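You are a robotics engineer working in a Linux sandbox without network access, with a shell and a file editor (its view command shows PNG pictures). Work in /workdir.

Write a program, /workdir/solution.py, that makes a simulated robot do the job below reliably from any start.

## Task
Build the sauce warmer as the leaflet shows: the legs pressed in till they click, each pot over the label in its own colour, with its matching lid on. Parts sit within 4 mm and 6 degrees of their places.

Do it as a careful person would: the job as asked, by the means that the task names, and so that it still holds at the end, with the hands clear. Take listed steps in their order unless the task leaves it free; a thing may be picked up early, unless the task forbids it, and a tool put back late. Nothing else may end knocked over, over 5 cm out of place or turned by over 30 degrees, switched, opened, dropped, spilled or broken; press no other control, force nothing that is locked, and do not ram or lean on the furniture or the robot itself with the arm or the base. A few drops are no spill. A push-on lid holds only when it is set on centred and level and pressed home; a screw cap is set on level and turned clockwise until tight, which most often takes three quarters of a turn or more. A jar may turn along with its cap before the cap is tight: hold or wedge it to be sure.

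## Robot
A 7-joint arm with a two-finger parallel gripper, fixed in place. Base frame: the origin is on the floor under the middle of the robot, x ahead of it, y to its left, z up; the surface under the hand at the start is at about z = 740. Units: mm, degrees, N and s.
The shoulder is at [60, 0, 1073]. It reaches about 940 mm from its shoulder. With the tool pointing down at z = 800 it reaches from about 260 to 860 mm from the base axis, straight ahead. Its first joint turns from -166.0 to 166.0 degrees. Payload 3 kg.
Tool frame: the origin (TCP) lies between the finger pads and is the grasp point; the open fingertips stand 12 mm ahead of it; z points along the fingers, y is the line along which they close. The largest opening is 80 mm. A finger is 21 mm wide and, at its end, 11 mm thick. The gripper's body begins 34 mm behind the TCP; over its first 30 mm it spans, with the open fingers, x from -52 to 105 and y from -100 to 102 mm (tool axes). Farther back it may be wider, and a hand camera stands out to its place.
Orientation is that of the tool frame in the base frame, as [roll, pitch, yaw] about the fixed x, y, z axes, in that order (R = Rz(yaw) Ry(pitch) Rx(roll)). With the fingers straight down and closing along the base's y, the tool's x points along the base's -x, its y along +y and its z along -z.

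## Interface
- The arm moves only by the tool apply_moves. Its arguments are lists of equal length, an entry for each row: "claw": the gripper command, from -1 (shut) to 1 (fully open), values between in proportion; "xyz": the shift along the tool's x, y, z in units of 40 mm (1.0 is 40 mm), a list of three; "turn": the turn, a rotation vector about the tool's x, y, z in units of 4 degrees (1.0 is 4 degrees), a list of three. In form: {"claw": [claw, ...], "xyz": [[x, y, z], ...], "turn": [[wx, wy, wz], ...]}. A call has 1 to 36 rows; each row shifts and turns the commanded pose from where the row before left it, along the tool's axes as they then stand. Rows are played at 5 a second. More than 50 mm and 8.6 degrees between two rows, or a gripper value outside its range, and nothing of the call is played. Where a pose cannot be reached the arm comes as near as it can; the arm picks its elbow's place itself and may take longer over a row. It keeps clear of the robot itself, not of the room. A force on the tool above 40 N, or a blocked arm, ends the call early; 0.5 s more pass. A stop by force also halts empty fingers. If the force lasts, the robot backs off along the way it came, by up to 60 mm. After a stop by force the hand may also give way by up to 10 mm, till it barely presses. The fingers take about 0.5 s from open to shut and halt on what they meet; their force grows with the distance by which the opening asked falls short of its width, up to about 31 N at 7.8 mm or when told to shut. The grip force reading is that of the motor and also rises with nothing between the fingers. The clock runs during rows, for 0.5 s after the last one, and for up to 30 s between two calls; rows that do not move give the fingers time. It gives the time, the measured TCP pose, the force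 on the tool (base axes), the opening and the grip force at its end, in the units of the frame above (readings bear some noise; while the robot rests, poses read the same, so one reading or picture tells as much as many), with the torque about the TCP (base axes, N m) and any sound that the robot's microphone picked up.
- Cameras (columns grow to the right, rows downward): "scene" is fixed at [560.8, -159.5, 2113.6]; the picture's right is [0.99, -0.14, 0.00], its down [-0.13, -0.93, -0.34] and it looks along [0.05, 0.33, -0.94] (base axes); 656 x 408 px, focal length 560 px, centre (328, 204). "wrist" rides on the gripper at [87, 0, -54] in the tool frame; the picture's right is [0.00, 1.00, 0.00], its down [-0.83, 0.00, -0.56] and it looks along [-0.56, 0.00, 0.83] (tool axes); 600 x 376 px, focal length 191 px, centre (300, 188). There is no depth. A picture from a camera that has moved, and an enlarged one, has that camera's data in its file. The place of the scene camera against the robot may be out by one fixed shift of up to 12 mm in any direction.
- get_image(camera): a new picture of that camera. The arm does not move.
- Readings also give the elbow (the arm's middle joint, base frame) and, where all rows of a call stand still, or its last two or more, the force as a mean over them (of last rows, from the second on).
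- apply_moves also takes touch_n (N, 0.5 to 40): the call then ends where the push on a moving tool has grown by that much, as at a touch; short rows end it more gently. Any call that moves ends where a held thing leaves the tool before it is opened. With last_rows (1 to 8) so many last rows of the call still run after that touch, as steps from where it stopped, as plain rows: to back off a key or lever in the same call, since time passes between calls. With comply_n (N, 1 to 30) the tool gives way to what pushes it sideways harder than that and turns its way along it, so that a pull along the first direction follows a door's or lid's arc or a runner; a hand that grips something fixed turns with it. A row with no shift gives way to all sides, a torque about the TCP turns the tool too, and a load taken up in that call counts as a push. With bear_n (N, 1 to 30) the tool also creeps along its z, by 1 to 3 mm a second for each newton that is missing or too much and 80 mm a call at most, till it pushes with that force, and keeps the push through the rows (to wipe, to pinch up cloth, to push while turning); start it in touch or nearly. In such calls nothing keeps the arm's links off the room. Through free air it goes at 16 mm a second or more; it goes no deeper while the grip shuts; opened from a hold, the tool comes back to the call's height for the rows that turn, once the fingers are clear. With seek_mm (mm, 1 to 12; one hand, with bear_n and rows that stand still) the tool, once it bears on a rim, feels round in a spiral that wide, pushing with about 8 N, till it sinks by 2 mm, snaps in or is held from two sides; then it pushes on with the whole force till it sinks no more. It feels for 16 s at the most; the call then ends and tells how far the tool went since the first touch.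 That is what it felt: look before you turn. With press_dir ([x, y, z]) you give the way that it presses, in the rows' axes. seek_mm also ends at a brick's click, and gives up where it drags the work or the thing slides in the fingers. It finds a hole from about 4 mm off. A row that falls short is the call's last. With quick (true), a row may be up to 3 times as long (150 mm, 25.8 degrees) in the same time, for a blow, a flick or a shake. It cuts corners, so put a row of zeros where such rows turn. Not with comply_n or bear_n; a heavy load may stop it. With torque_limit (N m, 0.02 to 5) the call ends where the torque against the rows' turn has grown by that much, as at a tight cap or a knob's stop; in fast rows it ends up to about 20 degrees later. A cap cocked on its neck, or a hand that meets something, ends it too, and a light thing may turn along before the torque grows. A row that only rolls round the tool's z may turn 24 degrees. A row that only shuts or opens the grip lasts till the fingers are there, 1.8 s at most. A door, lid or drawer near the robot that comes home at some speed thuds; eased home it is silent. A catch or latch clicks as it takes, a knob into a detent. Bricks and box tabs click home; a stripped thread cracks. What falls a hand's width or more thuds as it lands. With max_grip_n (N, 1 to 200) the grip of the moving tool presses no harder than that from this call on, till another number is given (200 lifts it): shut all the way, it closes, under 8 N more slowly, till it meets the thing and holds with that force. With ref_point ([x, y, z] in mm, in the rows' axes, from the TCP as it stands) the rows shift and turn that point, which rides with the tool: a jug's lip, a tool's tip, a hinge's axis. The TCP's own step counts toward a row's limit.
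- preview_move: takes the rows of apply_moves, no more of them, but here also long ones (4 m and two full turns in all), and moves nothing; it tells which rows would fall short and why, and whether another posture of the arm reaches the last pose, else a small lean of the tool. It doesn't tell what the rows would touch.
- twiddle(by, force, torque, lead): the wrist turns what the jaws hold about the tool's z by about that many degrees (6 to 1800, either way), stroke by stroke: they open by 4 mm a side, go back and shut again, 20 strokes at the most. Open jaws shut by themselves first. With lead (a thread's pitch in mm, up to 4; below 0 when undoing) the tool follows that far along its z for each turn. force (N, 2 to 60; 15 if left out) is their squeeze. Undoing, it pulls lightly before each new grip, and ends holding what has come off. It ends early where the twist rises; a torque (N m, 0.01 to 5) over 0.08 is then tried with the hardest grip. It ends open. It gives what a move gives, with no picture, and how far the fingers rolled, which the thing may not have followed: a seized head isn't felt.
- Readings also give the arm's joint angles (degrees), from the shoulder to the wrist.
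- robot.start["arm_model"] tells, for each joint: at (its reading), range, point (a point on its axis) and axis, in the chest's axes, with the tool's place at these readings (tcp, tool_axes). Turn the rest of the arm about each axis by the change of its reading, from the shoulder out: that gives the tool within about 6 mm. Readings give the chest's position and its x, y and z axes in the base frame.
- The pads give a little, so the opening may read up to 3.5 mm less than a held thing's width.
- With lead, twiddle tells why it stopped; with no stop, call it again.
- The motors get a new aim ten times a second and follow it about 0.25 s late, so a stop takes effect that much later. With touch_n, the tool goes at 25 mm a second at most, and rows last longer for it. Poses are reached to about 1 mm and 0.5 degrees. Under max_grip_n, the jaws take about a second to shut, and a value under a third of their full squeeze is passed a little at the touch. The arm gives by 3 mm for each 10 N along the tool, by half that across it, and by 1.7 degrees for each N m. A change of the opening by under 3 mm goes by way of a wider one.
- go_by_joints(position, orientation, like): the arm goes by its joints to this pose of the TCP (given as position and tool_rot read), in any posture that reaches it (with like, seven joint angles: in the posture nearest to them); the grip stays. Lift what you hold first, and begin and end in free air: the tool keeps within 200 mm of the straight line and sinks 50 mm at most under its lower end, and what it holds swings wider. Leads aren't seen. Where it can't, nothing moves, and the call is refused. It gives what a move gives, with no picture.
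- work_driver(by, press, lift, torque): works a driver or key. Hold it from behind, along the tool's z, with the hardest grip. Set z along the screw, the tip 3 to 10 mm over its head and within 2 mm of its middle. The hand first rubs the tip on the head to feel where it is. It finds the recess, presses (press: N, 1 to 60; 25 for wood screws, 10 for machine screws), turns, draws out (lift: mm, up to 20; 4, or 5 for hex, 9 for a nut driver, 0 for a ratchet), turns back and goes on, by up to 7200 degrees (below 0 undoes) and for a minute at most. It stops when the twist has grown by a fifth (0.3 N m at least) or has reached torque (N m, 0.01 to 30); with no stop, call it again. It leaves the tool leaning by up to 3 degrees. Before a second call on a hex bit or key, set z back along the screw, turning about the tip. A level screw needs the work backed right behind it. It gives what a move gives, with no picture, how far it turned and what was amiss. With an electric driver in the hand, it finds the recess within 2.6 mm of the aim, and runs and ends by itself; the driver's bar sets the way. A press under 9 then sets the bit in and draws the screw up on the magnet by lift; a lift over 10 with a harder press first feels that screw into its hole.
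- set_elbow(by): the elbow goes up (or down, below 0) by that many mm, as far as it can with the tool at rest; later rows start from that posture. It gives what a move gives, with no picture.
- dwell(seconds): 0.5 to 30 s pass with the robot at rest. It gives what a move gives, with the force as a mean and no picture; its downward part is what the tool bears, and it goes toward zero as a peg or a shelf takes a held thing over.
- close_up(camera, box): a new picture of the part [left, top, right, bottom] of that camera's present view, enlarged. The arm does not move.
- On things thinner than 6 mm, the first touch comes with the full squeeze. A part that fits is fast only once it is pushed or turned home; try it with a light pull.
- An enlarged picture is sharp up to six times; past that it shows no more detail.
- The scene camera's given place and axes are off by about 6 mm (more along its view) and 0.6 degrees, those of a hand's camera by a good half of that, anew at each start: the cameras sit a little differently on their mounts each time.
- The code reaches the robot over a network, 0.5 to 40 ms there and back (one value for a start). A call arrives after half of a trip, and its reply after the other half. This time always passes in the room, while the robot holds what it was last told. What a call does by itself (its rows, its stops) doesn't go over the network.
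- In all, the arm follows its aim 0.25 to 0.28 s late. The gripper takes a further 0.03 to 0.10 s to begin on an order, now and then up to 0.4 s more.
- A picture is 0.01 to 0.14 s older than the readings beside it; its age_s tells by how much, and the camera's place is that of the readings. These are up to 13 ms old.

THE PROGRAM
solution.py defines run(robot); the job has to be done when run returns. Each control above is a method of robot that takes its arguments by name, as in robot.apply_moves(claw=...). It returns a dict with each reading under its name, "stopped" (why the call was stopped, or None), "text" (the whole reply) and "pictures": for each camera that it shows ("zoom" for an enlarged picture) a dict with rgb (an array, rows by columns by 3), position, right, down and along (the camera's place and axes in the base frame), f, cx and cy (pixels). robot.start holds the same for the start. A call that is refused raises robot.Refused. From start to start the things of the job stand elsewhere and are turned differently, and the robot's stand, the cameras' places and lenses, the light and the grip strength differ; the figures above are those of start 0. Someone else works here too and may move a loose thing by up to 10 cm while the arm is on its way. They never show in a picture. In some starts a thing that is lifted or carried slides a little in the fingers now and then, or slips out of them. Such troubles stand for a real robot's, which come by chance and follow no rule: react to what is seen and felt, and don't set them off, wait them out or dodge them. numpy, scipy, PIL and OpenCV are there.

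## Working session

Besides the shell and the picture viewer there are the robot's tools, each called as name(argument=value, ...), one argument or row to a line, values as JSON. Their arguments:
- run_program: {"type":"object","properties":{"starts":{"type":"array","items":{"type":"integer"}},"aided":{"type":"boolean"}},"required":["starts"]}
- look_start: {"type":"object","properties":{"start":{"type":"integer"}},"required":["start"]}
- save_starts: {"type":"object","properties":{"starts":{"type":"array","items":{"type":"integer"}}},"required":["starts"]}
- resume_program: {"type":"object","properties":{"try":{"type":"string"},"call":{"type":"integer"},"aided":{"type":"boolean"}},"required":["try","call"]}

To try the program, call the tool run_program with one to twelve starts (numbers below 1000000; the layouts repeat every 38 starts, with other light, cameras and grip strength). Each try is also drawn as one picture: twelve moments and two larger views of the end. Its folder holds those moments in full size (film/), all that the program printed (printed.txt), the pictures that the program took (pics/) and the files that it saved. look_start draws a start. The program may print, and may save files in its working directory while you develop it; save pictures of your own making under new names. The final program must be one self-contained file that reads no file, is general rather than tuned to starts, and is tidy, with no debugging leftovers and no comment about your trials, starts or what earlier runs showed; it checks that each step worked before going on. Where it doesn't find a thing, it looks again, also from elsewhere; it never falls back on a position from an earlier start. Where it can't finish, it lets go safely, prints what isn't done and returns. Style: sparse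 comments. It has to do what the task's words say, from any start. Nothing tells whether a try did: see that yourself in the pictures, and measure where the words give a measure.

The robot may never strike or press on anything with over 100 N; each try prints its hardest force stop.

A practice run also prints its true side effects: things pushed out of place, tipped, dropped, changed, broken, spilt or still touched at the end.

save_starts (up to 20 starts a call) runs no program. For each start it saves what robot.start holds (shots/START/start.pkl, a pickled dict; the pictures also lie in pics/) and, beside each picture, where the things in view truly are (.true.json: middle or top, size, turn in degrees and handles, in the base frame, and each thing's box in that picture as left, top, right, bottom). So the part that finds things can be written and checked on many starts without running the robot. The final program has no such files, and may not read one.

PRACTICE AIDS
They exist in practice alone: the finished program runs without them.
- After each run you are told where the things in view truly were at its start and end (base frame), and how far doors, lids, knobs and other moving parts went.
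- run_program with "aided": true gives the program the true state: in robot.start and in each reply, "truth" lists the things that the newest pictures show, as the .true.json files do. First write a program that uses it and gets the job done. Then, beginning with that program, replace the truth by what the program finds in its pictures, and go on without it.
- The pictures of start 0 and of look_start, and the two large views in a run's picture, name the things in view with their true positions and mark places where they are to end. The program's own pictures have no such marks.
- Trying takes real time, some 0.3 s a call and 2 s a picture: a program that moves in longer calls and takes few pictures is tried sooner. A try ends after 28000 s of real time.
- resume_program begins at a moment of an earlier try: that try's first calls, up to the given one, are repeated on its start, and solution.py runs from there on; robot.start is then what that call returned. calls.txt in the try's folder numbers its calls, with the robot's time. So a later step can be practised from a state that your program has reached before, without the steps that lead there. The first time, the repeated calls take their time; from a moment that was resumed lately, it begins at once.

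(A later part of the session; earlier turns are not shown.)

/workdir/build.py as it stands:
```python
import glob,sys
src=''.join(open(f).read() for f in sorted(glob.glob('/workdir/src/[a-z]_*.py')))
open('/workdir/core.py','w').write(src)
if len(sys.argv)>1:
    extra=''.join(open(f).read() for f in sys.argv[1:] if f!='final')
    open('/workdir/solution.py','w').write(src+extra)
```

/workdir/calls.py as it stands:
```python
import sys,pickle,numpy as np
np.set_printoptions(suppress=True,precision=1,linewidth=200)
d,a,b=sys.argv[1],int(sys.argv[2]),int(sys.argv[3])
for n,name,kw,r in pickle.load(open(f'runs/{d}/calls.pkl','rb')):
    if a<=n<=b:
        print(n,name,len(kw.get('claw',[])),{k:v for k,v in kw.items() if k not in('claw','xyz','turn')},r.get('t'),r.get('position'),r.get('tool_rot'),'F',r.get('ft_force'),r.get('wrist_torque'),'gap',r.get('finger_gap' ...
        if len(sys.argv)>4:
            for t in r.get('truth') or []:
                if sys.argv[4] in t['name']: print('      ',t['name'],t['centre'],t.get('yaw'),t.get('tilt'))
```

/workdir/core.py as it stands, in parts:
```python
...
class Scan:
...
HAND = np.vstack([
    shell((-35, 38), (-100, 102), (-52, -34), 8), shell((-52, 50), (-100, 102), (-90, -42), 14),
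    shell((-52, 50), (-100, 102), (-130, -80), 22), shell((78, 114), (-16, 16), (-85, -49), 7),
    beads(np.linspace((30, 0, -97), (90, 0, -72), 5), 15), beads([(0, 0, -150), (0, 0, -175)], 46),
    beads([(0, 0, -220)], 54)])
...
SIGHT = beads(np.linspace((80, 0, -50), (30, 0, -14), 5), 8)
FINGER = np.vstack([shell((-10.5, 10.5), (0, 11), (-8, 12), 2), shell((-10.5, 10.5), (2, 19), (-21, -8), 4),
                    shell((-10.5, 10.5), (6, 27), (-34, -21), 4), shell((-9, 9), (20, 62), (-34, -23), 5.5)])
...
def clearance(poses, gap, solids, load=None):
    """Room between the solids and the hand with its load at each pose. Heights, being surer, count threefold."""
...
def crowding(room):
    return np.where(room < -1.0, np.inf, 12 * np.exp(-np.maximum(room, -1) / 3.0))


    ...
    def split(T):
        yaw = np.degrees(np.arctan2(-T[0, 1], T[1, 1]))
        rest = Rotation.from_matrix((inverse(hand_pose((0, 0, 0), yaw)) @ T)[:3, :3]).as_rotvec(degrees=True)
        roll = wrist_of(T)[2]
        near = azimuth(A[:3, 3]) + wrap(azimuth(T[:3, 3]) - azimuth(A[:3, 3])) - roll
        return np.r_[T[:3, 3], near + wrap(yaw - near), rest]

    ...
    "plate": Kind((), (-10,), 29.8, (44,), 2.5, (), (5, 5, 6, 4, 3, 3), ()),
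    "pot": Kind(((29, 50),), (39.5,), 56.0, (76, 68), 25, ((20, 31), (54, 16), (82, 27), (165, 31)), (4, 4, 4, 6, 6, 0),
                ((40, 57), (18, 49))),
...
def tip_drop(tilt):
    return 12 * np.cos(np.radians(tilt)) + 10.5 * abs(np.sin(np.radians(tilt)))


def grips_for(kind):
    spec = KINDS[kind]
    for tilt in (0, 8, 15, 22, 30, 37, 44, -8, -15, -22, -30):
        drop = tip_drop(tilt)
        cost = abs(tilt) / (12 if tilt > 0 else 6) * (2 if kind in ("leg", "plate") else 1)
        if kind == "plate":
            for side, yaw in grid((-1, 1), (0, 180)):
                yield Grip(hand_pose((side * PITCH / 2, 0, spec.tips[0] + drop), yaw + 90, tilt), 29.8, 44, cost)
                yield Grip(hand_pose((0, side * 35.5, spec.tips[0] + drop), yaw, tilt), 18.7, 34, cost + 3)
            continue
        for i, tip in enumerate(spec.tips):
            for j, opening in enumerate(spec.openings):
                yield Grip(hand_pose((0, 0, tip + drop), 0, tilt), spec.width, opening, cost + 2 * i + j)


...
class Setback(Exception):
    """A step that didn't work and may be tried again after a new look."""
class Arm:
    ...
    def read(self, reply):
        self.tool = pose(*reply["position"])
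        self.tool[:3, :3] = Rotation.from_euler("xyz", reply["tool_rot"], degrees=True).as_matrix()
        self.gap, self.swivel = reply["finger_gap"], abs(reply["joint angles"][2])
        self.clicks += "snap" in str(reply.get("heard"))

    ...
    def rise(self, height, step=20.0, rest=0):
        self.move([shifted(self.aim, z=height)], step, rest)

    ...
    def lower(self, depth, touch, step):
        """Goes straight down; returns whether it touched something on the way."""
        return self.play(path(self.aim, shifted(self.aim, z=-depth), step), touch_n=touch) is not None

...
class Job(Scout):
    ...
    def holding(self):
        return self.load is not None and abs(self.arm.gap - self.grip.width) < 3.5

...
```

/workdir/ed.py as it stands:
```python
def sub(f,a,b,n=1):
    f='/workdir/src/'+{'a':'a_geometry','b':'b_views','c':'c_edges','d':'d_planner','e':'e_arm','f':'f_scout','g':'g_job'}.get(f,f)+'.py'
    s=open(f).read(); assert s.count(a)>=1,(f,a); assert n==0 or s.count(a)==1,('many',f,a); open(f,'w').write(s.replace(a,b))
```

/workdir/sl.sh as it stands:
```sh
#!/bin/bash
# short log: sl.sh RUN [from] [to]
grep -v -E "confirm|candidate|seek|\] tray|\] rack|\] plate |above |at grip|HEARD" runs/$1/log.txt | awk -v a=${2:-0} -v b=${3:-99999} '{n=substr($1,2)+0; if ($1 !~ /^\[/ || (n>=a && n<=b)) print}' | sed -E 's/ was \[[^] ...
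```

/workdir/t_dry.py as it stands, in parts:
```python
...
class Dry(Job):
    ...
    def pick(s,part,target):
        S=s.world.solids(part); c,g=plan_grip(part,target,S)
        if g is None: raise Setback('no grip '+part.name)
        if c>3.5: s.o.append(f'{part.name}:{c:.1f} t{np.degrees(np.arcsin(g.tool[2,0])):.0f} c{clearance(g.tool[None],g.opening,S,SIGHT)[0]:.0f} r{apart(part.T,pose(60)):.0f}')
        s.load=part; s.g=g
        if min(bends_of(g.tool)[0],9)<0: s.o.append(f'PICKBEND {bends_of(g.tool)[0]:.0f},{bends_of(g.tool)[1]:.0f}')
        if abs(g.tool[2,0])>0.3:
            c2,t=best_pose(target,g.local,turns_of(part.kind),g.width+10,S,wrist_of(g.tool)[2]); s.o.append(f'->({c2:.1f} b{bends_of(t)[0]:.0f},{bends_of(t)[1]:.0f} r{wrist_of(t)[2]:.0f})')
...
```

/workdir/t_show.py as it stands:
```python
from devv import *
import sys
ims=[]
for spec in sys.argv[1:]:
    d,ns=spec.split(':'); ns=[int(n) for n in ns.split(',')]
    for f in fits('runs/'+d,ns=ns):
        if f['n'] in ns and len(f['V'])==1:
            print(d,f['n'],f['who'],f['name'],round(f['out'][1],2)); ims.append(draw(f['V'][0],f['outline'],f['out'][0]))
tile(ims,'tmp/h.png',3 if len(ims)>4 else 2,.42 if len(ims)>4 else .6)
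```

View /workdir/runs/036_start159/film.png

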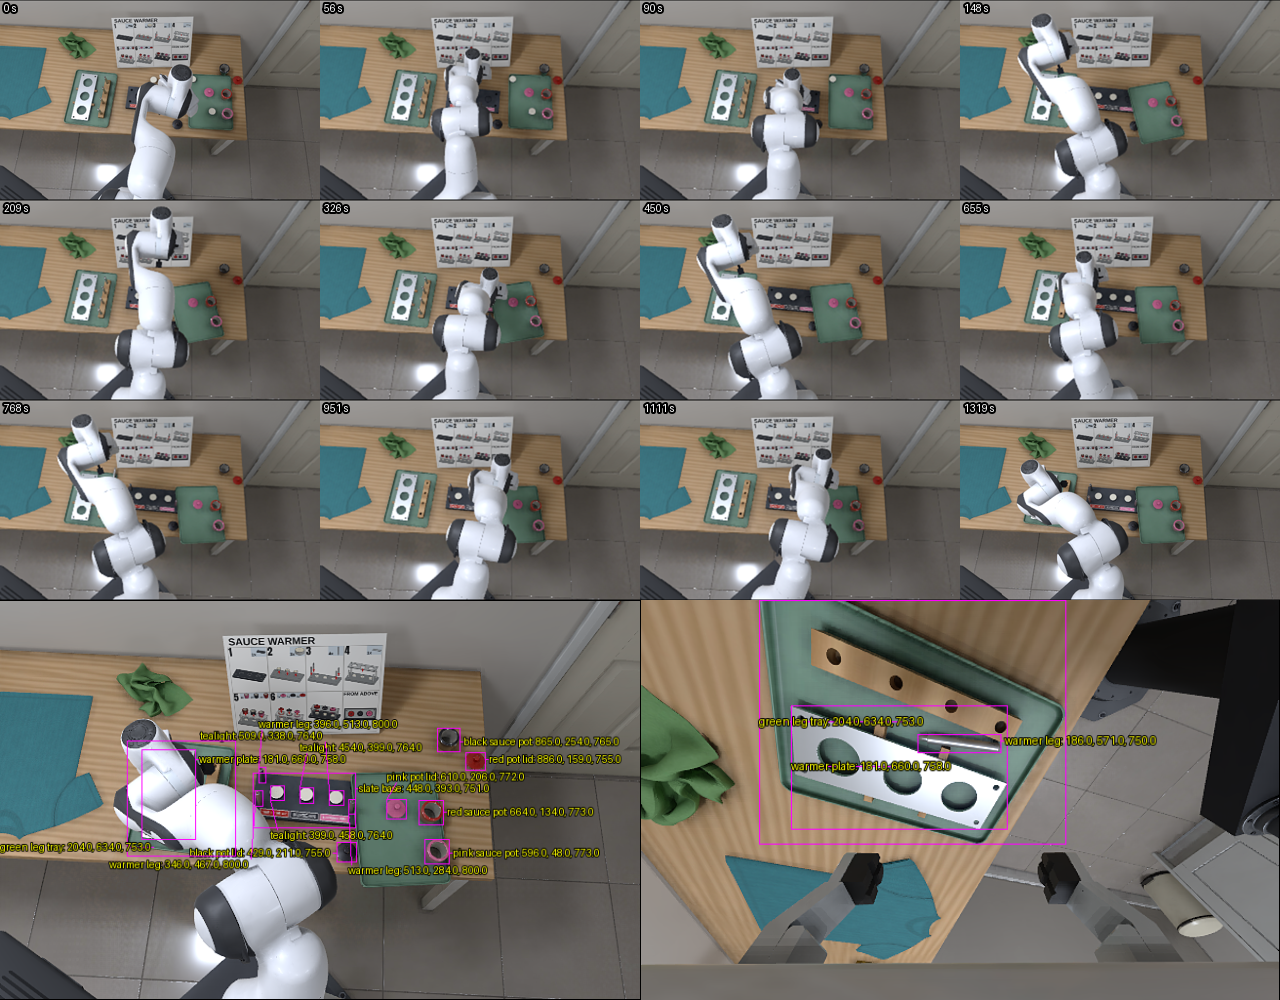

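```bash
cd /workdir && python3 calls.py 036_start159 69 74 | cut -c1-220; grep "at grip" runs/036_start159/log.txt | head -4; python3 t_show.py 036_start159:71,76 >/dev/null; echo; ./sl.sh 036_start160 | grep -n -A45 -m1 -B8 "SETBACK" | cut -c1-170
```

```text
69 apply_moves 3 {} 96.0 [698.4, 335.8, 810.3] [179.9, -0.3, -135.2] F [-0.1, -0.3, -0.2] [0.01, -0.02, -0.01] gap 52.3  
70 apply_moves 10 {'touch_n': 5} 98.5 [697.2, 334.5, 763.2] [179.9, -0.3, -135.2] F [0.4, 0.2, 0.3] [0.0, -0.04, 0.02] gap 52.3  
71 close_up 0 {'camera': 'wrist', 'box': [217, 202, 382, 306]} None None None F None None gap None  
72 apply_moves 3 {'max_grip_n': 200} 104.5 [697.0, 334.8, 763.2] [-179.9, -0.3, -135.3] F [-0.1, 1.8, 1.3] [-0.04, -0.13, 0.0] gap 39.3  
73 apply_moves 4 {} 105.8 [698.3, 334.0, 797.5] [179.8, -0.4, -135.2] F [-0.4, -0.4, -2.9] [-0.01, 0.03, 0.07] gap 39.4  
74 apply_moves 9 {} 108.2 [509.3, 336.8, 810.3] [-179.9, 0.2, -128.0] F [-0.1, -1.3, -0.2] [-0.02, -0.01, 0.0] gap 36.7  
[36 56s] at grip [-0.86  0.13 -0.4 ] gap 36.30
[55 78s] at grip [0.39 0.12 0.7 ] gap 36.30
[72 104s] at grip [1.61 0.12 1.3 ] gap 39.30
[111 158s] at grip [0.64 0.13 0.3 ] gap 36.00

21-[67 92s] pin tealight 1.00 [671.41 15.86 756. ] [-0.44 -0.56] -28.27
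22-[67 92s] aside black pot [ 811.42 -360.3 ] [ 605.55 -364.97 744. ]
23-[67 92s] grip black pot 2.87 tilt 22.00 [ 690.17 -150.15] 76
24-[70 102s] pin black pot 0.89 [ 810.8 -359.57 740. ] [-0.62 0.73] 0.00
25-[73 106s] pin black pot 0.92 [ 811.02 -359.39 740. ] [0.21 0.17] 0.00
26-[75 110s] TRUTH tealight [790.0, -456.0, 748.0] yaw 174.00 tilt 0 tcp [ 811.2 -360.1 830.6]
27-[75 110s] TRUTH black sauce pot [900.0, -431.0, 767.0] yaw -176.00 tilt 82 tcp [ 811.2 -360.1 830.6]
28-[75 110s] STOP stopped in row 4: the held thing left the tool; the commanded pose is now the measured one
29:[75 110s] SETBACK a move ended early (stopped in row 4: the held thing left the tool; the commanded pose is now the measured one)
30-[76 110s] TRUTH black sauce pot [960.0, -420.0, 767.0] yaw 36.00 tilt 82 tcp [ 811.2 -360.1 830.6]
31-[77 112s] TRUTH black sauce pot [1011.0, -392.0, 767.0] yaw 23.00 tilt 82 tcp [ 811.2 -360.1 830.6]
32-[94 138s] warmer 0.70 [ 0.47 -0.23] 0.01
33-[94 138s] legs [0.76 0.69 0.71 0.71 0.74 0.73 0.71 0.73]
34-[94 138s] suspect black pot 0.77 [1035.08 -406.9 ] 742.00
35-[94 138s] hunt black pot 0.00 [1035.08 -406.9 765. ] 0.00 0.00
36-[94 138s] suspect black pot 0.78 [1034.83 -406.59] 742.00
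37-[94 138s] hunt black pot 0.00 [1034.83 -406.59 765. ] 0.00 0.00
38-[94 138s] suspect black pot 0.78 [1034.83 -406.59] 742.00
39-[94 138s] hunt black pot 0.00 [1034.83 -406.59 765. ] 0.00 0.00
40-[103 157s] warmer 0.66 [ 0.62 -0.18] 0.05
41-[103 157s] legs [0.68 0.67 0.71 0.7 0.74 0.7 0.72 0.71]
42-[103 157s] suspect black pot 0.78 [1034.83 -406.59] 742.00
43-[103 157s] hunt black pot 0.00 [1034.83 -406.59 765. ] 0.00 0.00
44-[103 157s] suspect black pot 0.78 [1034.83 -406.59] 742.00
45-[103 157s] hunt black pot 0.00 [1034.83 -406.59 765. ] 0.00 0.00
46-[103 157s] suspect black pot 0.78 [1034.83 -406.59] 742.00
47-[103 157s] hunt black pot 0.00 [1034.83 -406.59 765. ] 0.00 0.00
48-[103 157s] grip tealight 5.64 tilt 37.00 [ 694.94 -158.23] 52
49-[106 168s] pin tealight 1.00 [ 789.19 -455.89 740. ] [0.07 0.16] 0.00
50-[111 174s] pin tealight 0.98 [ 789.1 -455.81 740. ] [-0.09 0.08] 0.00
51-[116 182s] hold tealight 0.96 [-0.85 0.42 1.56] [-0. 0.67 0. ]
52-[117 182s] warmer 0.92 [ 0.12 -0.02] -0.02
53-[119 186s] set tealight True [ 0.01 -0.72 -0.1 ] False
54-[121 189s] TRUTH tealight [698.0, 94.0, 764.0] yaw 141.00 tilt 0 tcp [698.5 93.7 851. ]
55-[122 189s] pin tealight 1.00 [697.2 93.46 756. ] [-0.42 -1.01] 101.73
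56-[122 189s] grip leg 0.02 tilt -0.00 [450.99 1.58] 28
57-[124 192s] pin leg 0.88 [518.93 278.86 748. ] [-0.42 0.3 ] 9.65
58-[131 204s] hold leg 0.89 [ 0.68 -0.75 -0.74] [-0.36 -0.52 -0. ]
59-[132 204s] warmer 0.90 [-0.19 0.26] -0.04
60-[134 208s] set leg True [-0.36 0.82 0.46] True
61-[136 211s] TRUTH warmer leg [666.0, -112.0, 800.0] yaw 56.00 tilt 0 tcp [ 665.7 -111.3 899. ]
62-[137 211s] pin leg 0.90 [ 664.96 -111.81 748. ] [-0.34 0.4 ] -13.27
63-[137 211s] grip leg 0.01 tilt -0.00 [507. -0.55] 28
64-[139 215s] pin leg 0.90 [577.97 288.51 748. ] [-0.54 -0.1 ] 9.65
65-[147 227s] hold leg 0.83 [ 0.66 -0.73 0.42] [-0.12 -0.52 -0. ]
66-[148 227s] warmer 0.74 [-0.22 0.31] 0.01
67-[151 232s] set leg True [-0.58 0.98 0.63] True
68-[153 235s] TRUTH warmer leg [601.0, -90.0, 800.0] yaw 61.00 tilt 0 tcp [600.7 -91.2 897.3]
69-[154 235s] pin leg 0.83 [600.46 -90.34 748. ] [-0.07 0.49] -8.27
70-[154 235s] grip leg 0.03 tilt -0.00 [563.72 -2.31] 28
71-[156 239s] pin leg 0.84 [637.4 298.33 748. ] [-0.25 -0.35] 9.65
72-[165 251s] hold leg 0.75 [ 0.46 -0.06 0.31] [ 0.04 -0.36 0. ]
73-[166 251s] warmer 0.97 [-0.08 -0.35] 0.01
74-[168 255s] set leg True [-0.51 -0.24 0.3 ] True
```

View /workdir/tmp/h.png

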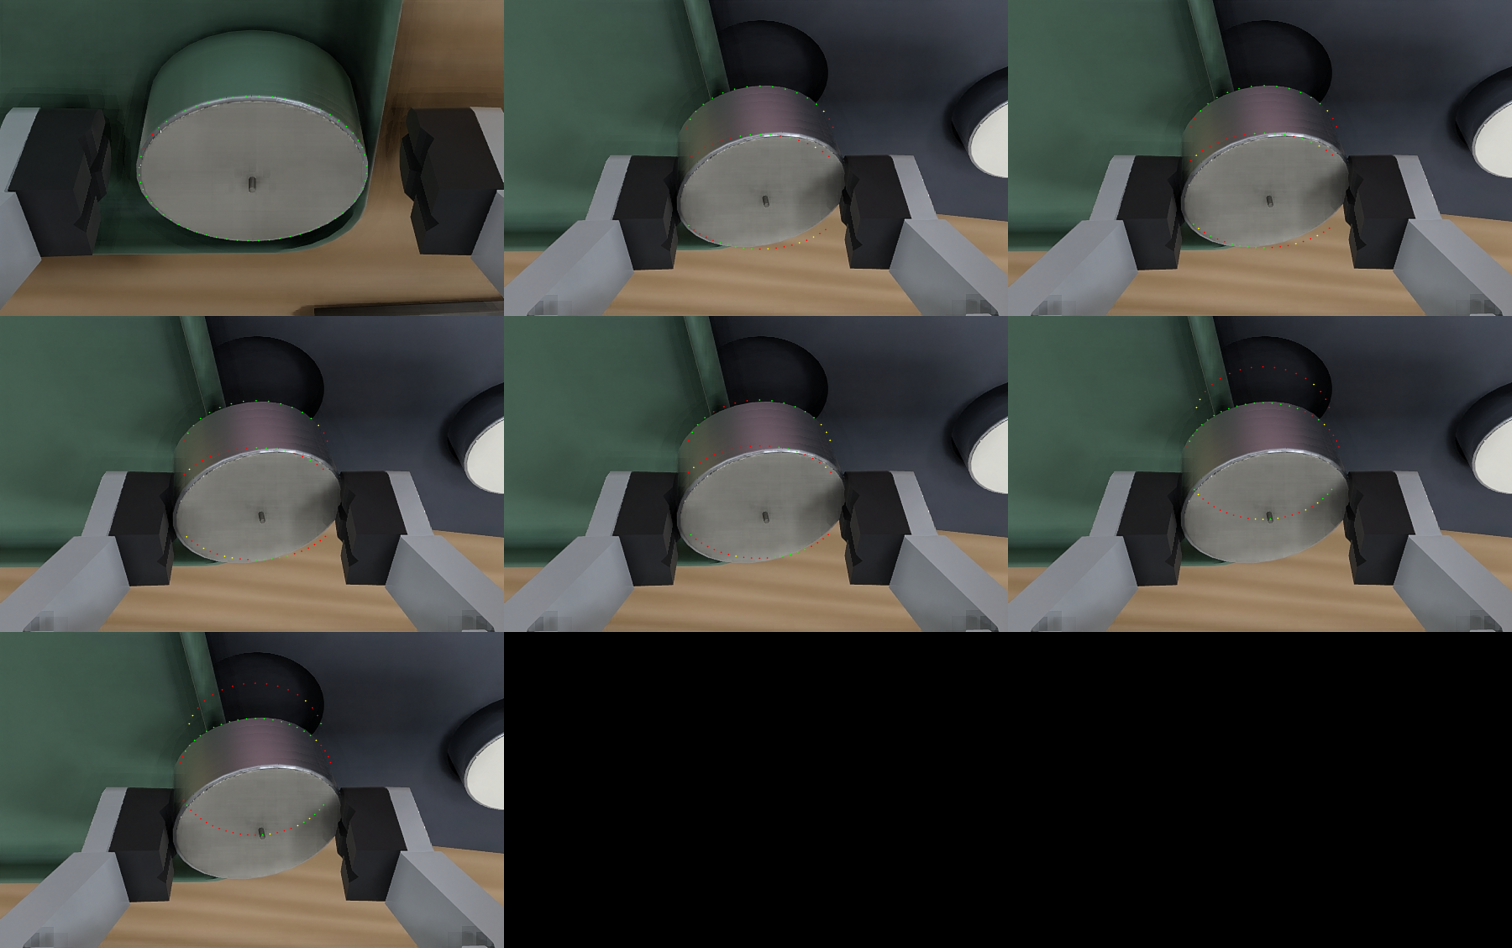

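```bash
cd /workdir && python3 calls.py 036_start160 71 77 "black sauce" | cut -c1-220; grep -h -B3 -A3 "left the tool" runs/03[0-26]*/log.txt runs/02[789]*/log.txt | grep -E "TRUTH|left the" | sed -E 's/; the commanded.*//; s/ +/ /g' | cut -c1-170 | head -70
```

```text
71 apply_moves 3 {} 103.5 [811.3, -359.7, 840.7] [-179.8, -22.4, -50.0] F [0.0, -0.4, -0.3] [0.0, 0.01, 0.02] gap 76.7  
       black sauce pot [811.0, -359.0, 765.0] 62.0 0
72 apply_moves 10 {'touch_n': 5} 106.0 [811.5, -360.0, 796.0] [-179.8, -22.4, -50.0] F [0.2, -0.4, 0.4] [-0.01, -0.01, 0.02] gap 76.7  
       black sauce pot [811.0, -359.0, 765.0] 62.0 0
73 close_up 0 {'camera': 'wrist', 'box': [175, 183, 442, 350]} None None None F None None gap None  
       black sauce pot [811.0, -359.0, 765.0] 62.0 0
74 apply_moves 3 {'max_grip_n': 200} 107.4 [811.4, -360.0, 796.0] [-179.8, -22.4, -50.0] F [-0.4, -0.7, 0.4] [0.05, 0.01, 0.02] gap 56.5  
       black sauce pot [811.0, -359.0, 765.0] 62.0 0
75 apply_moves 4 {} 109.7 [811.2, -360.1, 830.6] [-179.8, -22.4, -50.1] F [0.1, 0.1, 0.1] [-0.02, 0.01, 0.01] gap 0.0 stopped in row 4: the held thing left the tool; the commanded pose is now the measured one 
       black sauce pot [900.0, -431.0, 767.0] -176.0 82
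76 apply_moves 1 {} 110.5 [811.2, -360.1, 830.6] [-179.8, -22.4, -50.1] F [0.0, 0.4, -0.4] [0.01, -0.01, -0.04] gap 0.0  
       black sauce pot [960.0, -420.0, 767.0] 36.0 82
77 apply_moves 3 {'max_grip_n': 200} 112.0 [811.2, -360.1, 830.6] [-179.8, -22.4, -50.1] F [0.0, -0.4, 0.1] [-0.02, -0.01, -0.04] gap 76.0  
       black sauce pot [1011.0, -392.0, 767.0] 23.0 82
[218 298s] STOP stopped in row 4: the held thing left the tool
[218 298s] SETBACK a move ended early (stopped in row 4: the held thing left the tool
[193 259s] STOP stopped in row 4: the held thing left the tool
[193 259s] SETBACK a move ended early (stopped in row 4: the held thing left the tool
[196 263s] TRUTH red sauce pot [791.0, 180.0, 769.0] yaw 86.00 tilt 0 was [791.0, 177.0, 769.0] tcp [790.3 176.4 950.4]
[280 377s] STOP stopped in row 1: the held thing left the tool
[220 304s] TRUTH pink sauce pot [601.0, 316.0, 771.0] yaw 10.00 tilt 82 was [664.0, 207.0, 769.0] tcp [544.5 331.6 849.3]
[220 304s] STOP stopped in row 8: the held thing left the tool
[220 304s] SETBACK a move ended early (stopped in row 8: the held thing left the tool
[185 247s] TRUTH red sauce pot [595.0, 237.0, 766.0] yaw 82.00 tilt 83 was [802.0, 124.0, 769.0] tcp [560.6 329.5 841.4]
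[185 247s] STOP stopped in row 16: the held thing left the tool
[185 247s] SETBACK a move ended early (stopped in row 16: the held thing left the tool
[75 110s] TRUTH tealight [790.0, -456.0, 748.0] yaw 174.00 tilt 0 was [789.0, -446.0, 748.0] tcp [ 811.2 -360.1 830.6]
[75 110s] TRUTH black sauce pot [900.0, -431.0, 767.0] yaw -176.00 tilt 82 was [811.0, -359.0, 765.0] tcp [ 811.2 -360.1 830.6]
[75 110s] STOP stopped in row 4: the held thing left the tool
[75 110s] SETBACK a move ended early (stopped in row 4: the held thing left the tool
[76 110s] TRUTH black sauce pot [960.0, -420.0, 767.0] yaw 36.00 tilt 82 was [900.0, -431.0, 767.0] tcp [ 811.2 -360.1 830.6]
[77 112s] TRUTH black sauce pot [1011.0, -392.0, 767.0] yaw 23.00 tilt 82 was [960.0, -420.0, 767.0] tcp [ 811.2 -360.1 830.6]
[443 697s] TRUTH warmer leg [304.0, 458.0, 768.0] yaw -105.00 tilt 90 was [303.0, 480.0, 800.0] tcp [195.9 516.7 863.7]
[443 697s] STOP stopped in row 15: the held thing left the tool
[672 1043s] TRUTH warmer leg [308.0, 668.0, 750.0] yaw 126.00 tilt 90 was [272.0, 684.0, 750.0] tcp [477.4 474.8 860.6]
[672 1043s] TRUTH warmer leg [447.0, 517.0, 805.0] yaw 125.00 tilt 34 was [414.0, 571.0, 800.0] tcp [477.4 474.8 860.6]
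[672 1043s] TRUTH green leg tray [317.0, 549.0, 753.0] yaw -55.00 tilt 0 was [293.0, 566.0, 753.0] tcp [477.4 474.8 860.6]
[672 1043s] STOP stopped in row 6: the held thing left the tool
[672 1043s] SETBACK a move ended early (stopped in row 6: the held thing left the tool
[674 1045s] TRUTH warmer leg [448.0, 517.0, 805.0] yaw 125.00 tilt 35 was [447.0, 517.0, 805.0] tcp [477.2 475. 860.6]
[475 649s] TRUTH warmer leg [311.0, 538.0, 800.0] yaw 133.00 tilt 0 was [351.0, 519.0, 800.0] tcp [254.8 446.9 864.8]
[475 649s] TRUTH warmer leg [355.0, 576.0, 800.0] yaw 126.00 tilt 6 was [397.0, 556.0, 800.0] tcp [254.8 446.9 864.8]
[475 649s] TRUTH green leg tray [242.0, 581.0, 753.0] yaw -54.00 tilt 0 was [280.0, 558.0, 753.0] tcp [254.8 446.9 864.8]
[475 649s] STOP stopped in row 10: the held thing left the tool
[477 655s] TRUTH warmer leg [314.0, 539.0, 800.0] yaw 134.00 tilt 0 was [311.0, 538.0, 800.0] tcp [256.5 446.5 768.2]
[477 655s] TRUTH warmer leg [362.0, 575.0, 800.0] yaw 127.00 tilt 0 was [355.0, 576.0, 800.0] tcp [256.5 446.5 768.2]
[478 658s] TRUTH warmer leg [294.0, 457.0, 755.0] yaw -90.00 tilt 103 was [302.0, 434.0, 768.0] tcp [254.1 447.5 948.4]
[220 281s] TRUTH warmer leg [420.0, 473.0, 800.0] yaw 122.00 tilt 0 was [446.0, 462.0, 800.0] tcp [412.1 542.8 870.2]
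[220 281s] TRUTH warmer leg [470.0, 519.0, 800.0] yaw 126.00 tilt 0 was [496.0, 509.0, 800.0] tcp [412.1 542.8 870.2]
[220 281s] TRUTH warmer leg [432.0, 492.0, 768.0] yaw -155.00 tilt 90 was [420.0, 473.0, 800.0] tcp [412.1 542.8 870.2]
[220 281s] STOP stopped in row 14: the held thing left the tool
[186 234s] TRUTH warmer leg [519.0, 173.0, 768.0] yaw 39.00 tilt 90 was [501.0, 174.0, 800.0] tcp [538.8 277.3 870.2]
[186 234s] STOP stopped in row 7: the held thing left the tool
[188 240s] TRUTH warmer plate [503.0, 450.0, 758.0] yaw -7.00 tilt 0 was [507.0, 440.0, 758.0] tcp [540.7 274. 769.2]
[188 240s] TRUTH warmer leg [399.0, 357.0, 800.0] yaw 83.00 tilt 7 was [404.0, 342.0, 800.0] tcp [540.7 274. 769.2]
[188 240s] TRUTH warmer leg [459.0, 350.0, 800.0] yaw 83.00 tilt 7 was [463.0, 334.0, 800.0] tcp [540.7 274. 769.2]
[133 175s] STOP stopped in row 1: the held thing left the tool
```

View /workdir/runs/036_start160/film.png

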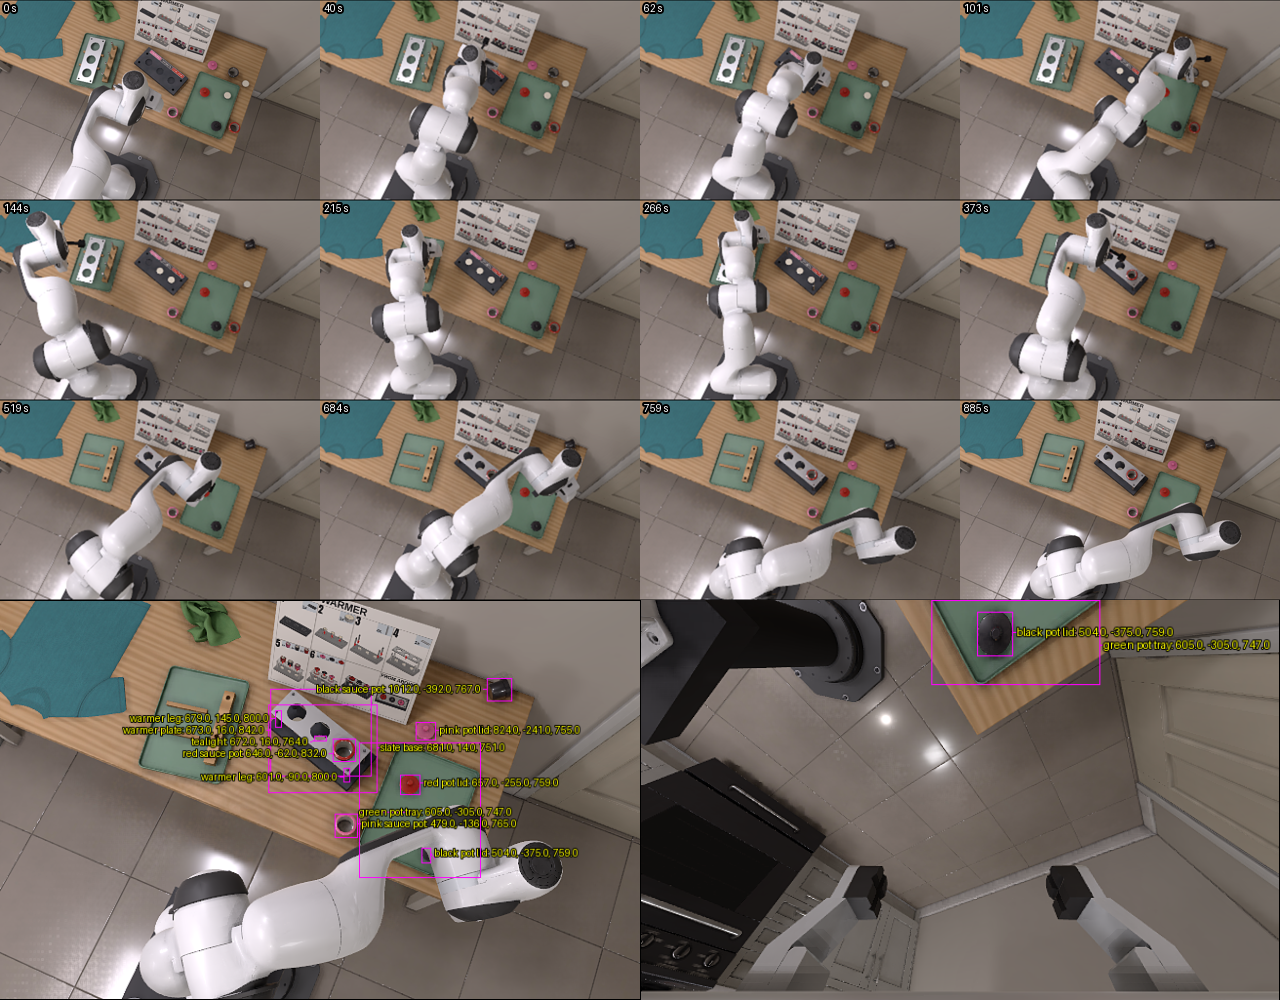

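```bash
cd /workdir && cat > x_force.py <<'EOF'
import numpy as np
from scipy.spatial.transform import Rotation
F=7
def run(robot):
    R=Rotation.from_euler('xyz',robot.start['tool_rot'],degrees=True).as_matrix()
    def show(r):
        print(r['t'],r['position'],'gap',r['finger_gap'],'grip',r['grip_force'],r['stopped'],[(t['centre'],t['tilt']) for t in r.get('truth',[]) if 'black sauce' in t['name']])
    Z=[0,0,0]
    show(robot.apply_moves(claw=[-1]*7,xyz=[Z]*7,turn=[Z]*7,max_grip_n=F))
    up=(R.T@[0,0,35/3/40]).tolist()
    show(robot.apply_moves(claw=[-1]*4,xyz=[up]*3+[Z],turn=[Z]*4))
    for _ in range(3): show(robot.dwell(seconds=1))
    print([(t['name'],t['centre'],t['tilt']) for t in robot.get_image(camera='scene')['truth'] if 'black sauce' in t['name']])
EOF
cp x_force.py solution.py; sed -n 70,76p runs/036_start160/calls.txt
```

```text
70 102.3 s close_up
71 103.5 s apply_moves
72 106.0 s apply_moves
73 106.1 s close_up
74 107.4 s apply_moves
75 109.7 s apply_moves
76 110.5 s apply_moves
```

resume_program(
  try="036_start160",
  call=72,
  aided=true,
)

```text
start 160: the program ran to its end; ended at 116 s after 6 calls; force stops 0; side effects: none; picture: runs/037_start160/film.png
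truly, at the start (base frame, mm): slate base middle [681.0, 14.0, 751.0], turned 72.0 degrees; warmer plate middle [590.0, 402.0, 758.0], turned 9.0 degrees; tealight middle [685.0, -375.0, 752.0], turned -137.0 degrees; red sauce pot middle [525.0, -461.0, 765.0], turned -163.0 degrees; red pot lid middle [657.0, -255.0, 759.0], turned -57.0 degrees; tealight middle [789.0, -446.0, 748.0], turned 175.0 degrees; black sauce pot middle [811.0, -359.0, 765.0], turned 62.0 degrees; black pot lid middle [504.0, -375.0, 759.0], turned 91.0 degrees; tealight middle [470.0, -2.0, 748.0], turned -23.0 degrees; pink sauce pot middle [479.0, -136.0, 765.0], turned -156.0 degrees; pink pot lid middle [824.0, -241.0, 755.0], turned 16.0 degrees; warmer leg middle [520.0, 279.0, 800.0], turned 99.0 degrees; warmer leg middle [579.0, 289.0, 800.0], turned 99.0 degrees; warmer leg middle [638.0, 299.0, 800.0], turned 99.0 degrees; warmer leg middle [697.0, 309.0, 800.0], turned 99.0 degrees
truly, at the end (base frame, mm): slate base middle [681.0, 14.0, 751.0], turned 72.0 degrees; warmer plate middle [590.0, 402.0, 758.0], turned 9.0 degrees; tealight middle [672.0, 17.0, 764.0], turned -105.0 degrees; red sauce pot middle [525.0, -461.0, 765.0], turned -163.0 degrees; red pot lid middle [657.0, -255.0, 759.0], turned -57.0 degrees; tealight middle [790.0, -454.0, 748.0], turned 172.0 degrees; black sauce pot middle [1012.0, -390.0, 767.0], turned 22.0 degrees; black pot lid middle [504.0, -375.0, 759.0], turned 91.0 degrees; tealight middle [648.0, -61.0, 764.0], turned -26.0 degrees; pink sauce pot middle [479.0, -136.0, 765.0], turned -156.0 degrees; pink pot lid middle [824.0, -241.0, 755.0], turned 16.0 degrees; warmer leg middle [520.0, 279.0, 800.0], turned 99.0 degrees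; warmer leg middle [579.0, 289.0, 800.0], turned 99.0 degrees; warmer leg middle [638.0, 299.0, 800.0], turned 99.0 degrees; warmer leg middle [697.0, 309.0, 800.0], turned 99.0 degrees; green pot tray middle [605.0, -305.0, 747.0], turned -90.0 degrees
109.5 [811.8, -359.7, 795.2] gap 57.2 grip 5.6 None [([811.0, -359.0, 765.0], 0)]
111.7 [811.3, -359.7, 830.2] gap 38.6 grip 0.0 stopped in row 4: the held thing left the tool; the commanded pose is now the measured one [([909.0, -429.0, 767.0], 82)]
113.2 [811.3, -359.7, 830.2] gap 16.3 grip 0.1 None [([1010.0, -391.0, 767.0], 82)]
114.8 [811.3, -359.7, 830.2] gap 0.0 grip 13.1 None [([1012.0, -390.0, 767.0], 82)]
116.3 [811.3, -359.7, 830.2] gap 0.0 grip 12.9 None [([1012.0, -390.0, 767.0], 82)]
[('black sauce pot', [1012.0, -390.0, 767.0], 82)]
```

```bash
cd /workdir && python3 - <<'EOF'
from ed import sub
sub('d','''def wrist_of(T):''','''def fingers(gap):
    finger = FINGER + (0, gap / 2, 0, 0)
    return np.vstack([finger, finger * (1, -1, 1, 1)])


def wrist_of(T):''')
sub('d','''    finger = FINGER + (0, gap / 2, 0, 0)
    body = np.vstack([HAND, finger, finger * (1, -1, 1, 1)] + ([] if load is None else [load]))''','''    body = np.vstack([HAND, fingers(gap)] + ([] if load is None else [load]))''')
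sub('d','''extra=SIGHT, avoid''','''extra=np.vstack([SIGHT, fingers(grip.width)]), avoid''')
sub('d','''crowding(clearance(tool[None], opening, solids)[0])''','''crowding(clearance(tool[None], opening, solids, fingers(width))[0])''')
sub('d','''(8.5, 10.6), 36.4''','''(8.5, 11.0), 36.4''')
sub('g','''        if arm.lower(arm.aim[2, 3] - goal[2, 3], 5, 5):
            if arm.tool[2, 3] > goal[2, 3] + leeway:
                raise Setback(f"the fingers met something above the {part.name}")
            arm.rise(0.8)
''','''        for _ in range(3):
            if arm.lower(arm.tool[2, 3] - goal[2, 3], 5, 5):
                if arm.tool[2, 3] > goal[2, 3] + leeway:
                    raise Setback(f"the fingers met something above the {part.name}")
                arm.rise(0.8)
                break
            if abs(arm.tool[2, 3] - goal[2, 3]) < (0.5 if part.kind == "tealight" else 1.5):
                break
''')
sub('g','''        self.load, self.held = part, held
        if not self.holding():
            part.bad_grips += (self.grip.tool,)
            raise Setback(f"the {part.name} wasn't gripped")
''','''        if not -3.5 < self.arm.gap - self.grip.width < 1.6:
            part.bad_grips += (self.grip.tool,)
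            raise Setback(f"the {part.name} wasn't gripped properly")
        self.load, self.held = part, held
''')
EOF
python3 build.py; grep -h "at grip\|side grip\|swung" runs/03[2-6]*/log.txt | awk '{print $3, $NF}' | python3 -c "
import sys,collections,numpy as np
D=collections.defaultdict(list)
for l in sys.stdin:
    k,g=l.split(); g=float(g); D[k,min((11.3,14.7,18.7,29.8,36.4,49,53,56),key=lambda w:abs(w-g))].append(g)
for k,v in sorted(D.items()): print(k,len(v),np.sort(v)[[0,1%len(v),len(v)//2,-2%len(v),-1]])
"; OMP_NUM_THREADS=1 timeout 560 python3 t_dry.py | grep -E "tealight" | cut -c1-200
```

```text
('at', 11.3) 162 [10.8 10.9 11.3 11.7 11.8]
('at', 14.7) 117 [14.2 14.2 14.7 15.2 15.2]
('at', 29.8) 39 [29.4 29.5 29.8 30.1 30.1]
('at', 36.4) 158 [35.5 35.6 36.2 36.9 39.3]
('at', 56) 151 [55.2 55.4 56.6 57.4 57.6]
('side', 36.4) 1 [36.7 36.7 36.7 36.7 36.7]
('side', 49) 1 [48.9 48.9 48.9 48.9 48.9]
('side', 56) 10 [55.7 56.  56.7 57.2 57.3]
('swung', 11.3) 1 [11.6 11.6 11.6 11.6 11.6]
('swung', 36.4) 1 [37.6 37.6 37.6 37.6 37.6]
('swung', 53) 1 [52.9 52.9 52.9 52.9 52.9]
('swung', 56) 5 [55.9 56.  57.5 57.6 57.9]
7 - tealight:6.1 t8 c4 r720 | black pot:5.0 t30 c30 r844 | ->(1.6 b25,30 r-94) | red lid:3.8 t30 c19 r841 | ->(0.3 b27,30 r-96) 2s
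8 L ->(0.0 b5,9 r-152) | [black pot aside 202] | tealight:5.1 t37 c25 r855 | ->(1.0 b38,37 r-77) 2s
9 - tealight:4.6 t8 c12 r811 2s
15 - tealight:4.0 t15 c6 r731 | FAIL no tealight was found 1s
18 - tealight:4.0 t8 c12 r796 | red lid:8.7 t44 c11 r850 | ->(1.9 b16,44 r-80) | [red lid aside 309] 1s
20 - tealight:6.1 t15 c4 r447 | black pot:4.3 t22 c30 r834 | ->(1.5 b10,9 r-154) 2s
21 L tealight:7.3 t37 c11 r867 | ->(0.8 b34,37 r-78) | tealight:10.2 t44 c6 r872 | ->(1.3 b46,42 r-70) 2s
35 L tealight:4.0 t22 c25 r832 | ->(1.0 b15,21 r-99) 2s
```

```bash
cd /workdir && python3 - <<'EOF'
from ed import sub
sub('d','''(39.5,), 56.0,''','''(39.5,), 56.6,''')
sub('g','''self.grip.width < 1.6:''','''self.grip.width < 1.8:''')
sub('d','''cost + 2 * i + j)''','''cost + i * (2 + abs(tilt) / 8) + j)''')
s=open('t_dry.py').read()
s=s.replace("f'{part.name}:{c:.1f} t","f'{part.name}:{c:.1f} h{g.local[2,3]-tip_drop(np.degrees(np.arcsin(g.local[2,0]))):.1f} o{g.opening} t")
open('t_dry.py','w').write(s)
EOF
python3 build.py; OMP_NUM_THREADS=1 timeout 560 python3 t_dry.py 7 9 15 18 20 21| cut -c1-200; ./sl.sh 036_start159 330 2000 | grep -v -E "TRUTH (red|pink|black|green pot)" | awk '/grip leg/{p=1} p' | head -120 | cut -c1-140
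```

```text
7 - tealight:6.5 h11.0 o52 t-0 c3 r720 | black pot:5.0 h39.5 o76 t30 c30 r844 | ->(1.6 b25,30 r-94) | red lid:3.8 h14.5 o34 t30 c19 r841 | ->(0.3 b27,30 r-96) 2s
9 - tealight:4.6 h8.5 o52 t8 c12 r811 2s
15 - tealight:4.0 h8.5 o52 t15 c6 r731 | FAIL no tealight was found 1s
18 - tealight:4.0 h8.5 o52 t8 c12 r796 | red lid:8.7 h14.5 o34 t44 c11 r850 | ->(1.9 b16,44 r-80) | [red lid aside 309] 2s
20 - tealight:6.5 h11.0 o52 t-0 c3 r447 | black pot:4.3 h39.5 o76 t22 c30 r834 | ->(1.5 b10,9 r-154) 2s
21 L tealight:7.3 h8.5 o52 t37 c11 r867 | ->(0.8 b34,37 r-78) | tealight:10.2 h8.5 o52 t44 c6 r872 | ->(1.3 b46,42 r-70) 2s
[487 617s] grip leg 0.01 tilt -0.00 [446.48 -0.05] 28
[490 622s] pin leg 0.79 [186.34 517.94 748. ] [0.36 0.37] 41.37
[498 632s] hold leg 0.87 [0.32 0.6 0.3 ] [-0.01 -0.25 0. ]
[499 632s] warmer 0.91 [ 0.59 -0.16] -0.02
[502 636s] set leg True [ 0.42 -0.57 12.7 ] False
[503 639s] pressed leg [ 0.52 -0.77 0.4 ] True
[505 642s] TRUTH warmer leg [346.0, 467.0, 800.0] yaw 111.00 tilt 0 tcp [345.4 468.7 895.8]
[506 642s] pin leg 0.74 [346.31 468.03 748. ] [ 0.09 -0.92] 57.20
[506 642s] grip leg 0.03 tilt -0.00 [496.49 1.57] 28
[508 644s] pin leg 0.85 [231.52 557.38 748. ] [0.52 0.15] 41.37
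[515 654s] hold leg 0.85 [0.41 0.52 0.02] [ 0.04 -0.32 0. ]
[516 654s] warmer 0.96 [-0.01 -0.74] 0.17
[520 660s] set leg True [-0.33 -0.88 0.21] True
[522 663s] TRUTH warmer leg [396.0, 513.0, 800.0] yaw 118.00 tilt 0 tcp [396.3 514.5 897. ]
[523 663s] pin leg 0.82 [395.64 513.76 748. ] [-1.1 -1. ] 57.20
[523 663s] grip leg 0.02 tilt -0.00 [548.24 -1.27] 28
[525 665s] pin leg 0.83 [276.39 596.73 748. ] [ 0.36 -0.16] 41.37
[532 677s] hold leg 0.78 [0.24 0.8 0.05] [ 0.2 -0.19 0. ]
[533 677s] warmer 0.90 [-0.81 -0.51] 0.34
[536 681s] set leg True [ 0.53 -0.28 12.05] False
[537 684s] pressed leg [ 0.53 -0.68 0.05] True
[539 687s] TRUTH warmer leg [513.0, 284.0, 800.0] yaw 92.00 tilt 0 tcp [514.1 285.8 895. ]
[540 687s] pin leg 0.81 [512.9 284.64 748. ] [-0.02 -0.17] 32.54
[540 687s] grip leg 0.02 tilt -0.00 [601.32 1.33] 28
[543 692s] pin leg 0.83 [321.81 635.93 748. ] [ 0.75 -0.61] 41.37
[551 704s] hold leg 0.82 [0.24 0.79 0.54] [ 0.22 -0.19 0. ]
[552 704s] warmer 0.76 [-0.43 -0.16] -0.02
[556 708s] set leg True [ 2.28 1.62 22.54] False
[557 710s] pressed leg [ 2.08 1.42 22.44] False
[560 712s] hold leg 0.35 [-1.81 1.08 -0.08] [ 0.38 1.28 -0. ]
[561 712s] hold leg 0.59 [6.84 0.83 1.06] [ 0.18 -4.9 0.01]
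[563 715s] hold leg 0.63 [-0.15 1. 1.04] [0.2 0.1 0. ]
[564 715s] warmer 0.80 [-0.38 -0.16] -0.02
[566 718s] set leg True [-0.57 -0.1 15.85] False
[567 719s] pressed leg [-0.37 -0. 15.75] False
[570 722s] hold leg 0.59 [ 0.12 0.67 -0.61] [ 0.1 -0.08 0. ]
[571 722s] warmer 0.82 [-0.11 0.26] 0.01
[573 725s] set leg True [-0.08 -0.3 15.04] False
[574 726s] pressed leg [-0.08 -0.4 14.94] False
[577 729s] hold leg 0.47 [-0.71 1.07 -0.83] [0.15 0.51 0. ]
[577 729s] SETBACK the leg sits badly in the fingers
[583 739s] hold leg 0.58 [-0.01 0.63 0.51] [0.14 0.01 0. ]
[588 747s] TRUTH warmer leg [380.0, 649.0, 758.0] yaw 141.00 tilt 81 tcp [322.5 635.7 905.3]
[603 768s] warmer 0.69 [ 0.39 -0.2 ] 0.00
[603 768s] legs [0.12 0.22 0.14 0.22 0.23 0.46 0.24 0.32]
[603 768s] suspect leg 0.69 [376.64 650.3 ] 742.00
[611 781s] hunt leg 0.86 [379.72 649.87 757.76] 81.07 41.74
[611 781s] grip leg 2.00 tilt -15.00 [633.86 24.21] 24
[617 795s] hinge [-0.43 0.03 -0.24] gap 11.60
[618 799s] swung [338.7 611.7 837.9] gap 11.60
[621 802s] hold leg 0.83 [-33.89 1.09 1.96] [ 0.22 21.68 -0.03]
[624 808s] hold leg 0.44 [ 0.14 -0.26 0.04] [ 0.03 -0.09 0. ]
[625 808s] hold leg 0.56 [-9.53 0.11 0.58] [-0.01 5.91 0. ]
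[627 810s] hold leg 0.47 [ 0.1 -0.12 -0.18] [-0.03 -0.06 -0. ]
[628 810s] hold leg 0.54 [-3.4 -0.05 -6.55] [-0.12 2.11 -0. ]
[630 813s] hold leg 0.40 [-4.27 1.26 -5.39] [ 0.15 2.47 -0. ]
[631 813s] hold leg 0.58 [13.18 0.31 7.07] [ 0.07 -8.26 0.01]
[632 813s] warmer 0.68 [ 0.87 -1.66] 0.02
[636 819s] set leg True [ 0.94 -1.12 16.86] False
[637 821s] pressed leg [ 1.34 -0.82 16.86] False
[640 823s] hold leg 0.35 [-3.77 0.57 -3.68] [ 0.1 2.25 -0. ]
[641 823s] hold leg 0.51 [-14.77 0.83 7.17] [ 0.26 9.5 -0.02]
[643 826s] hold leg 0.46 [-4.36 0.1 -5.29] [-0.07 2.79 0. ]
[644 826s] hold leg 0.54 [-4.11 0.67 -5.74] [ 0.24 2.31 -0.01]
[646 829s] hold leg 0.38 [-4.48 0.66 -4.02] [ 0.03 2.69 -0. ]
[647 829s] hold leg 0.52 [-11.47 0.13 0.32] [ 0.13 6.9 -0.01]
[648 829s] warmer 0.63 [ 1.44 -1.18] 0.03
[651 836s] set leg True [ 0.12 -0.05 -5.74] False
[652 837s] pressed leg [-0.08 -0.05 -6.54] False
[655 840s] hold leg 0.36 [-3.69 0.35 -4.52] [-0.02 2.22 0. ]
[656 840s] hold leg 0.49 [-10.14 0.45 -0.1 ] [ 0.31 6.07 -0.03]
[656 840s] SETBACK the leg sits badly in the fingers
[663 857s] hold leg 0.38 [4.03 1.35 0.06] [ 0.71 -2.43 0. ]
[664 857s] hold leg 0.52 [40.17 -0.26 19.43] [ -0.41 -27.83 -0.11]
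[666 860s] hold leg 0.58 [-1.31 -0.27 1.78] [-0.02 0.87 -0. ]
[672 866s] hold leg 0.65 [-1.45 -0.45 1.77] [-0.03 0.98 -0. ]
[678 872s] hold leg 0.58 [-1.57 -0.26 1.26] [-0.22 1.08 -0. ]
[683 877s] hold leg 0.71 [-3.03 -0.44 2.74] [-0.3 2.11 0. ]
[685 878s] hold leg 0.64 [ 0.05 -0.61 0.19] [-0.36 -0.03 -0. ]
[692 885s] hold leg 0.70 [ 0.03 -0.4 -0.24] [-0.28 -0.02 -0. ]
[715 917s] warmer 0.69 [-2.04 2.48] -0.08
[715 917s] legs [0.84 0.22 0.13 0.21 0.85 0.24 0.26 0.29]
[715 917s] suspect pink lid 0.98 [611.67 207.47] 742.00
[723 931s] hunt pink lid 0.66 [607.52 206.8 772.07] 4.77 -59.92
[723 931s] grip leg 0.01 tilt -0.00 [447.56 0.71] 28
[726 940s] pin leg 0.80 [184.03 519.39 748. ] [0.95 0.01] 40.96
[734 952s] hold leg 0.73 [0.05 0.82 0.24] [ 0.18 -0.04 -0. ]
[735 952s] warmer 0.75 [-0.32 0.27] -0.03
[739 957s] set leg True [ 1.66 2.21 21.94] False
[740 958s] pressed leg [ 1.66 2.11 21.94] False
[743 961s] hold leg 0.37 [0.39 1.85 0.85] [ 0.69 -0.28 -0. ]
[744 961s] hold leg 0.54 [9.61 0.52 2.25] [-0.03 -6.92 -0. ]
[746 964s] hold leg 0.55 [-0.29 0.51 0.22] [-0.02 0.21 0. ]
[747 964s] warmer 0.83 [-0.22 0.14] 0.01
[751 968s] set leg True [ 0.32 -0.14 15.94] False
[752 970s] pressed leg [ 0.22 0.26 15.84] False
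[755 972s] hold leg 0.58 [-0.68 0.95 0.99] [0.08 0.49 0. ]
[756 972s] warmer 0.85 [0.22 0.21] 0.02
[759 976s] set leg True [ 0.21 0.43 16.82] False
[760 978s] pressed leg [ 1.11 0.33 16.62] False
[763 980s] hold leg 0.48 [0.12 0.48 0.66] [-0.1 -0.13 -0. ]
[764 980s] warmer 0.85 [-0.34 -0.24] -0.01
[767 985s] set leg True [ 2.37 0.29 14.3 ] False
[768 987s] pressed leg [ 2.57 0.49 14.3 ] False
[771 990s] hold leg 0.57 [0.23 0.83 1.32] [ 0.12 -0.16 0. ]
[772 990s] warmer 0.82 [0.26 0.07] -0.04
[776 994s] set leg True [ 1.24 0.99 15.52] False
[777 996s] pressed leg [ 1.44 1.19 15.52] False
[780 998s] hold leg 0.48 [-0.16 1.06 -0.41] [0.17 0.12 0. ]
[781 998s] hold leg 0.49 [-1.91 0.85 1.74] [ 0.2 1.49 -0.01]
[782 998s] warmer 0.86 [ 0.02 -0.12] 0.05
[785 1004s] set leg True [ 0.16 1.22 15.22] False
[786 1006s] pressed leg [-0.04 1.62 15.22] False
[789 1008s] hold leg 0.53 [-0.73 0.44 -0.12] [-0.04 0.53 0. ]
[790 1008s] warmer 0.84 [ 0.09 -0.14] -0.01
[794 1013s] set leg True [-0.68 1.3 15.29] False
[795 1014s] pressed leg [-0.48 1.4 15.19] False
[798 1017s] hold leg 0.59 [0.06 0.78 0.74] [ 0.07 -0.04 0. ]
[799 1017s] warmer 0.83 [-0.02 0.43] -0.01
[801 1020s] set leg True [-0.75 -1.7 16.02] False
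```

```bash
cd /workdir
python3 build.py devlog.py
```

```text
(no output)
```

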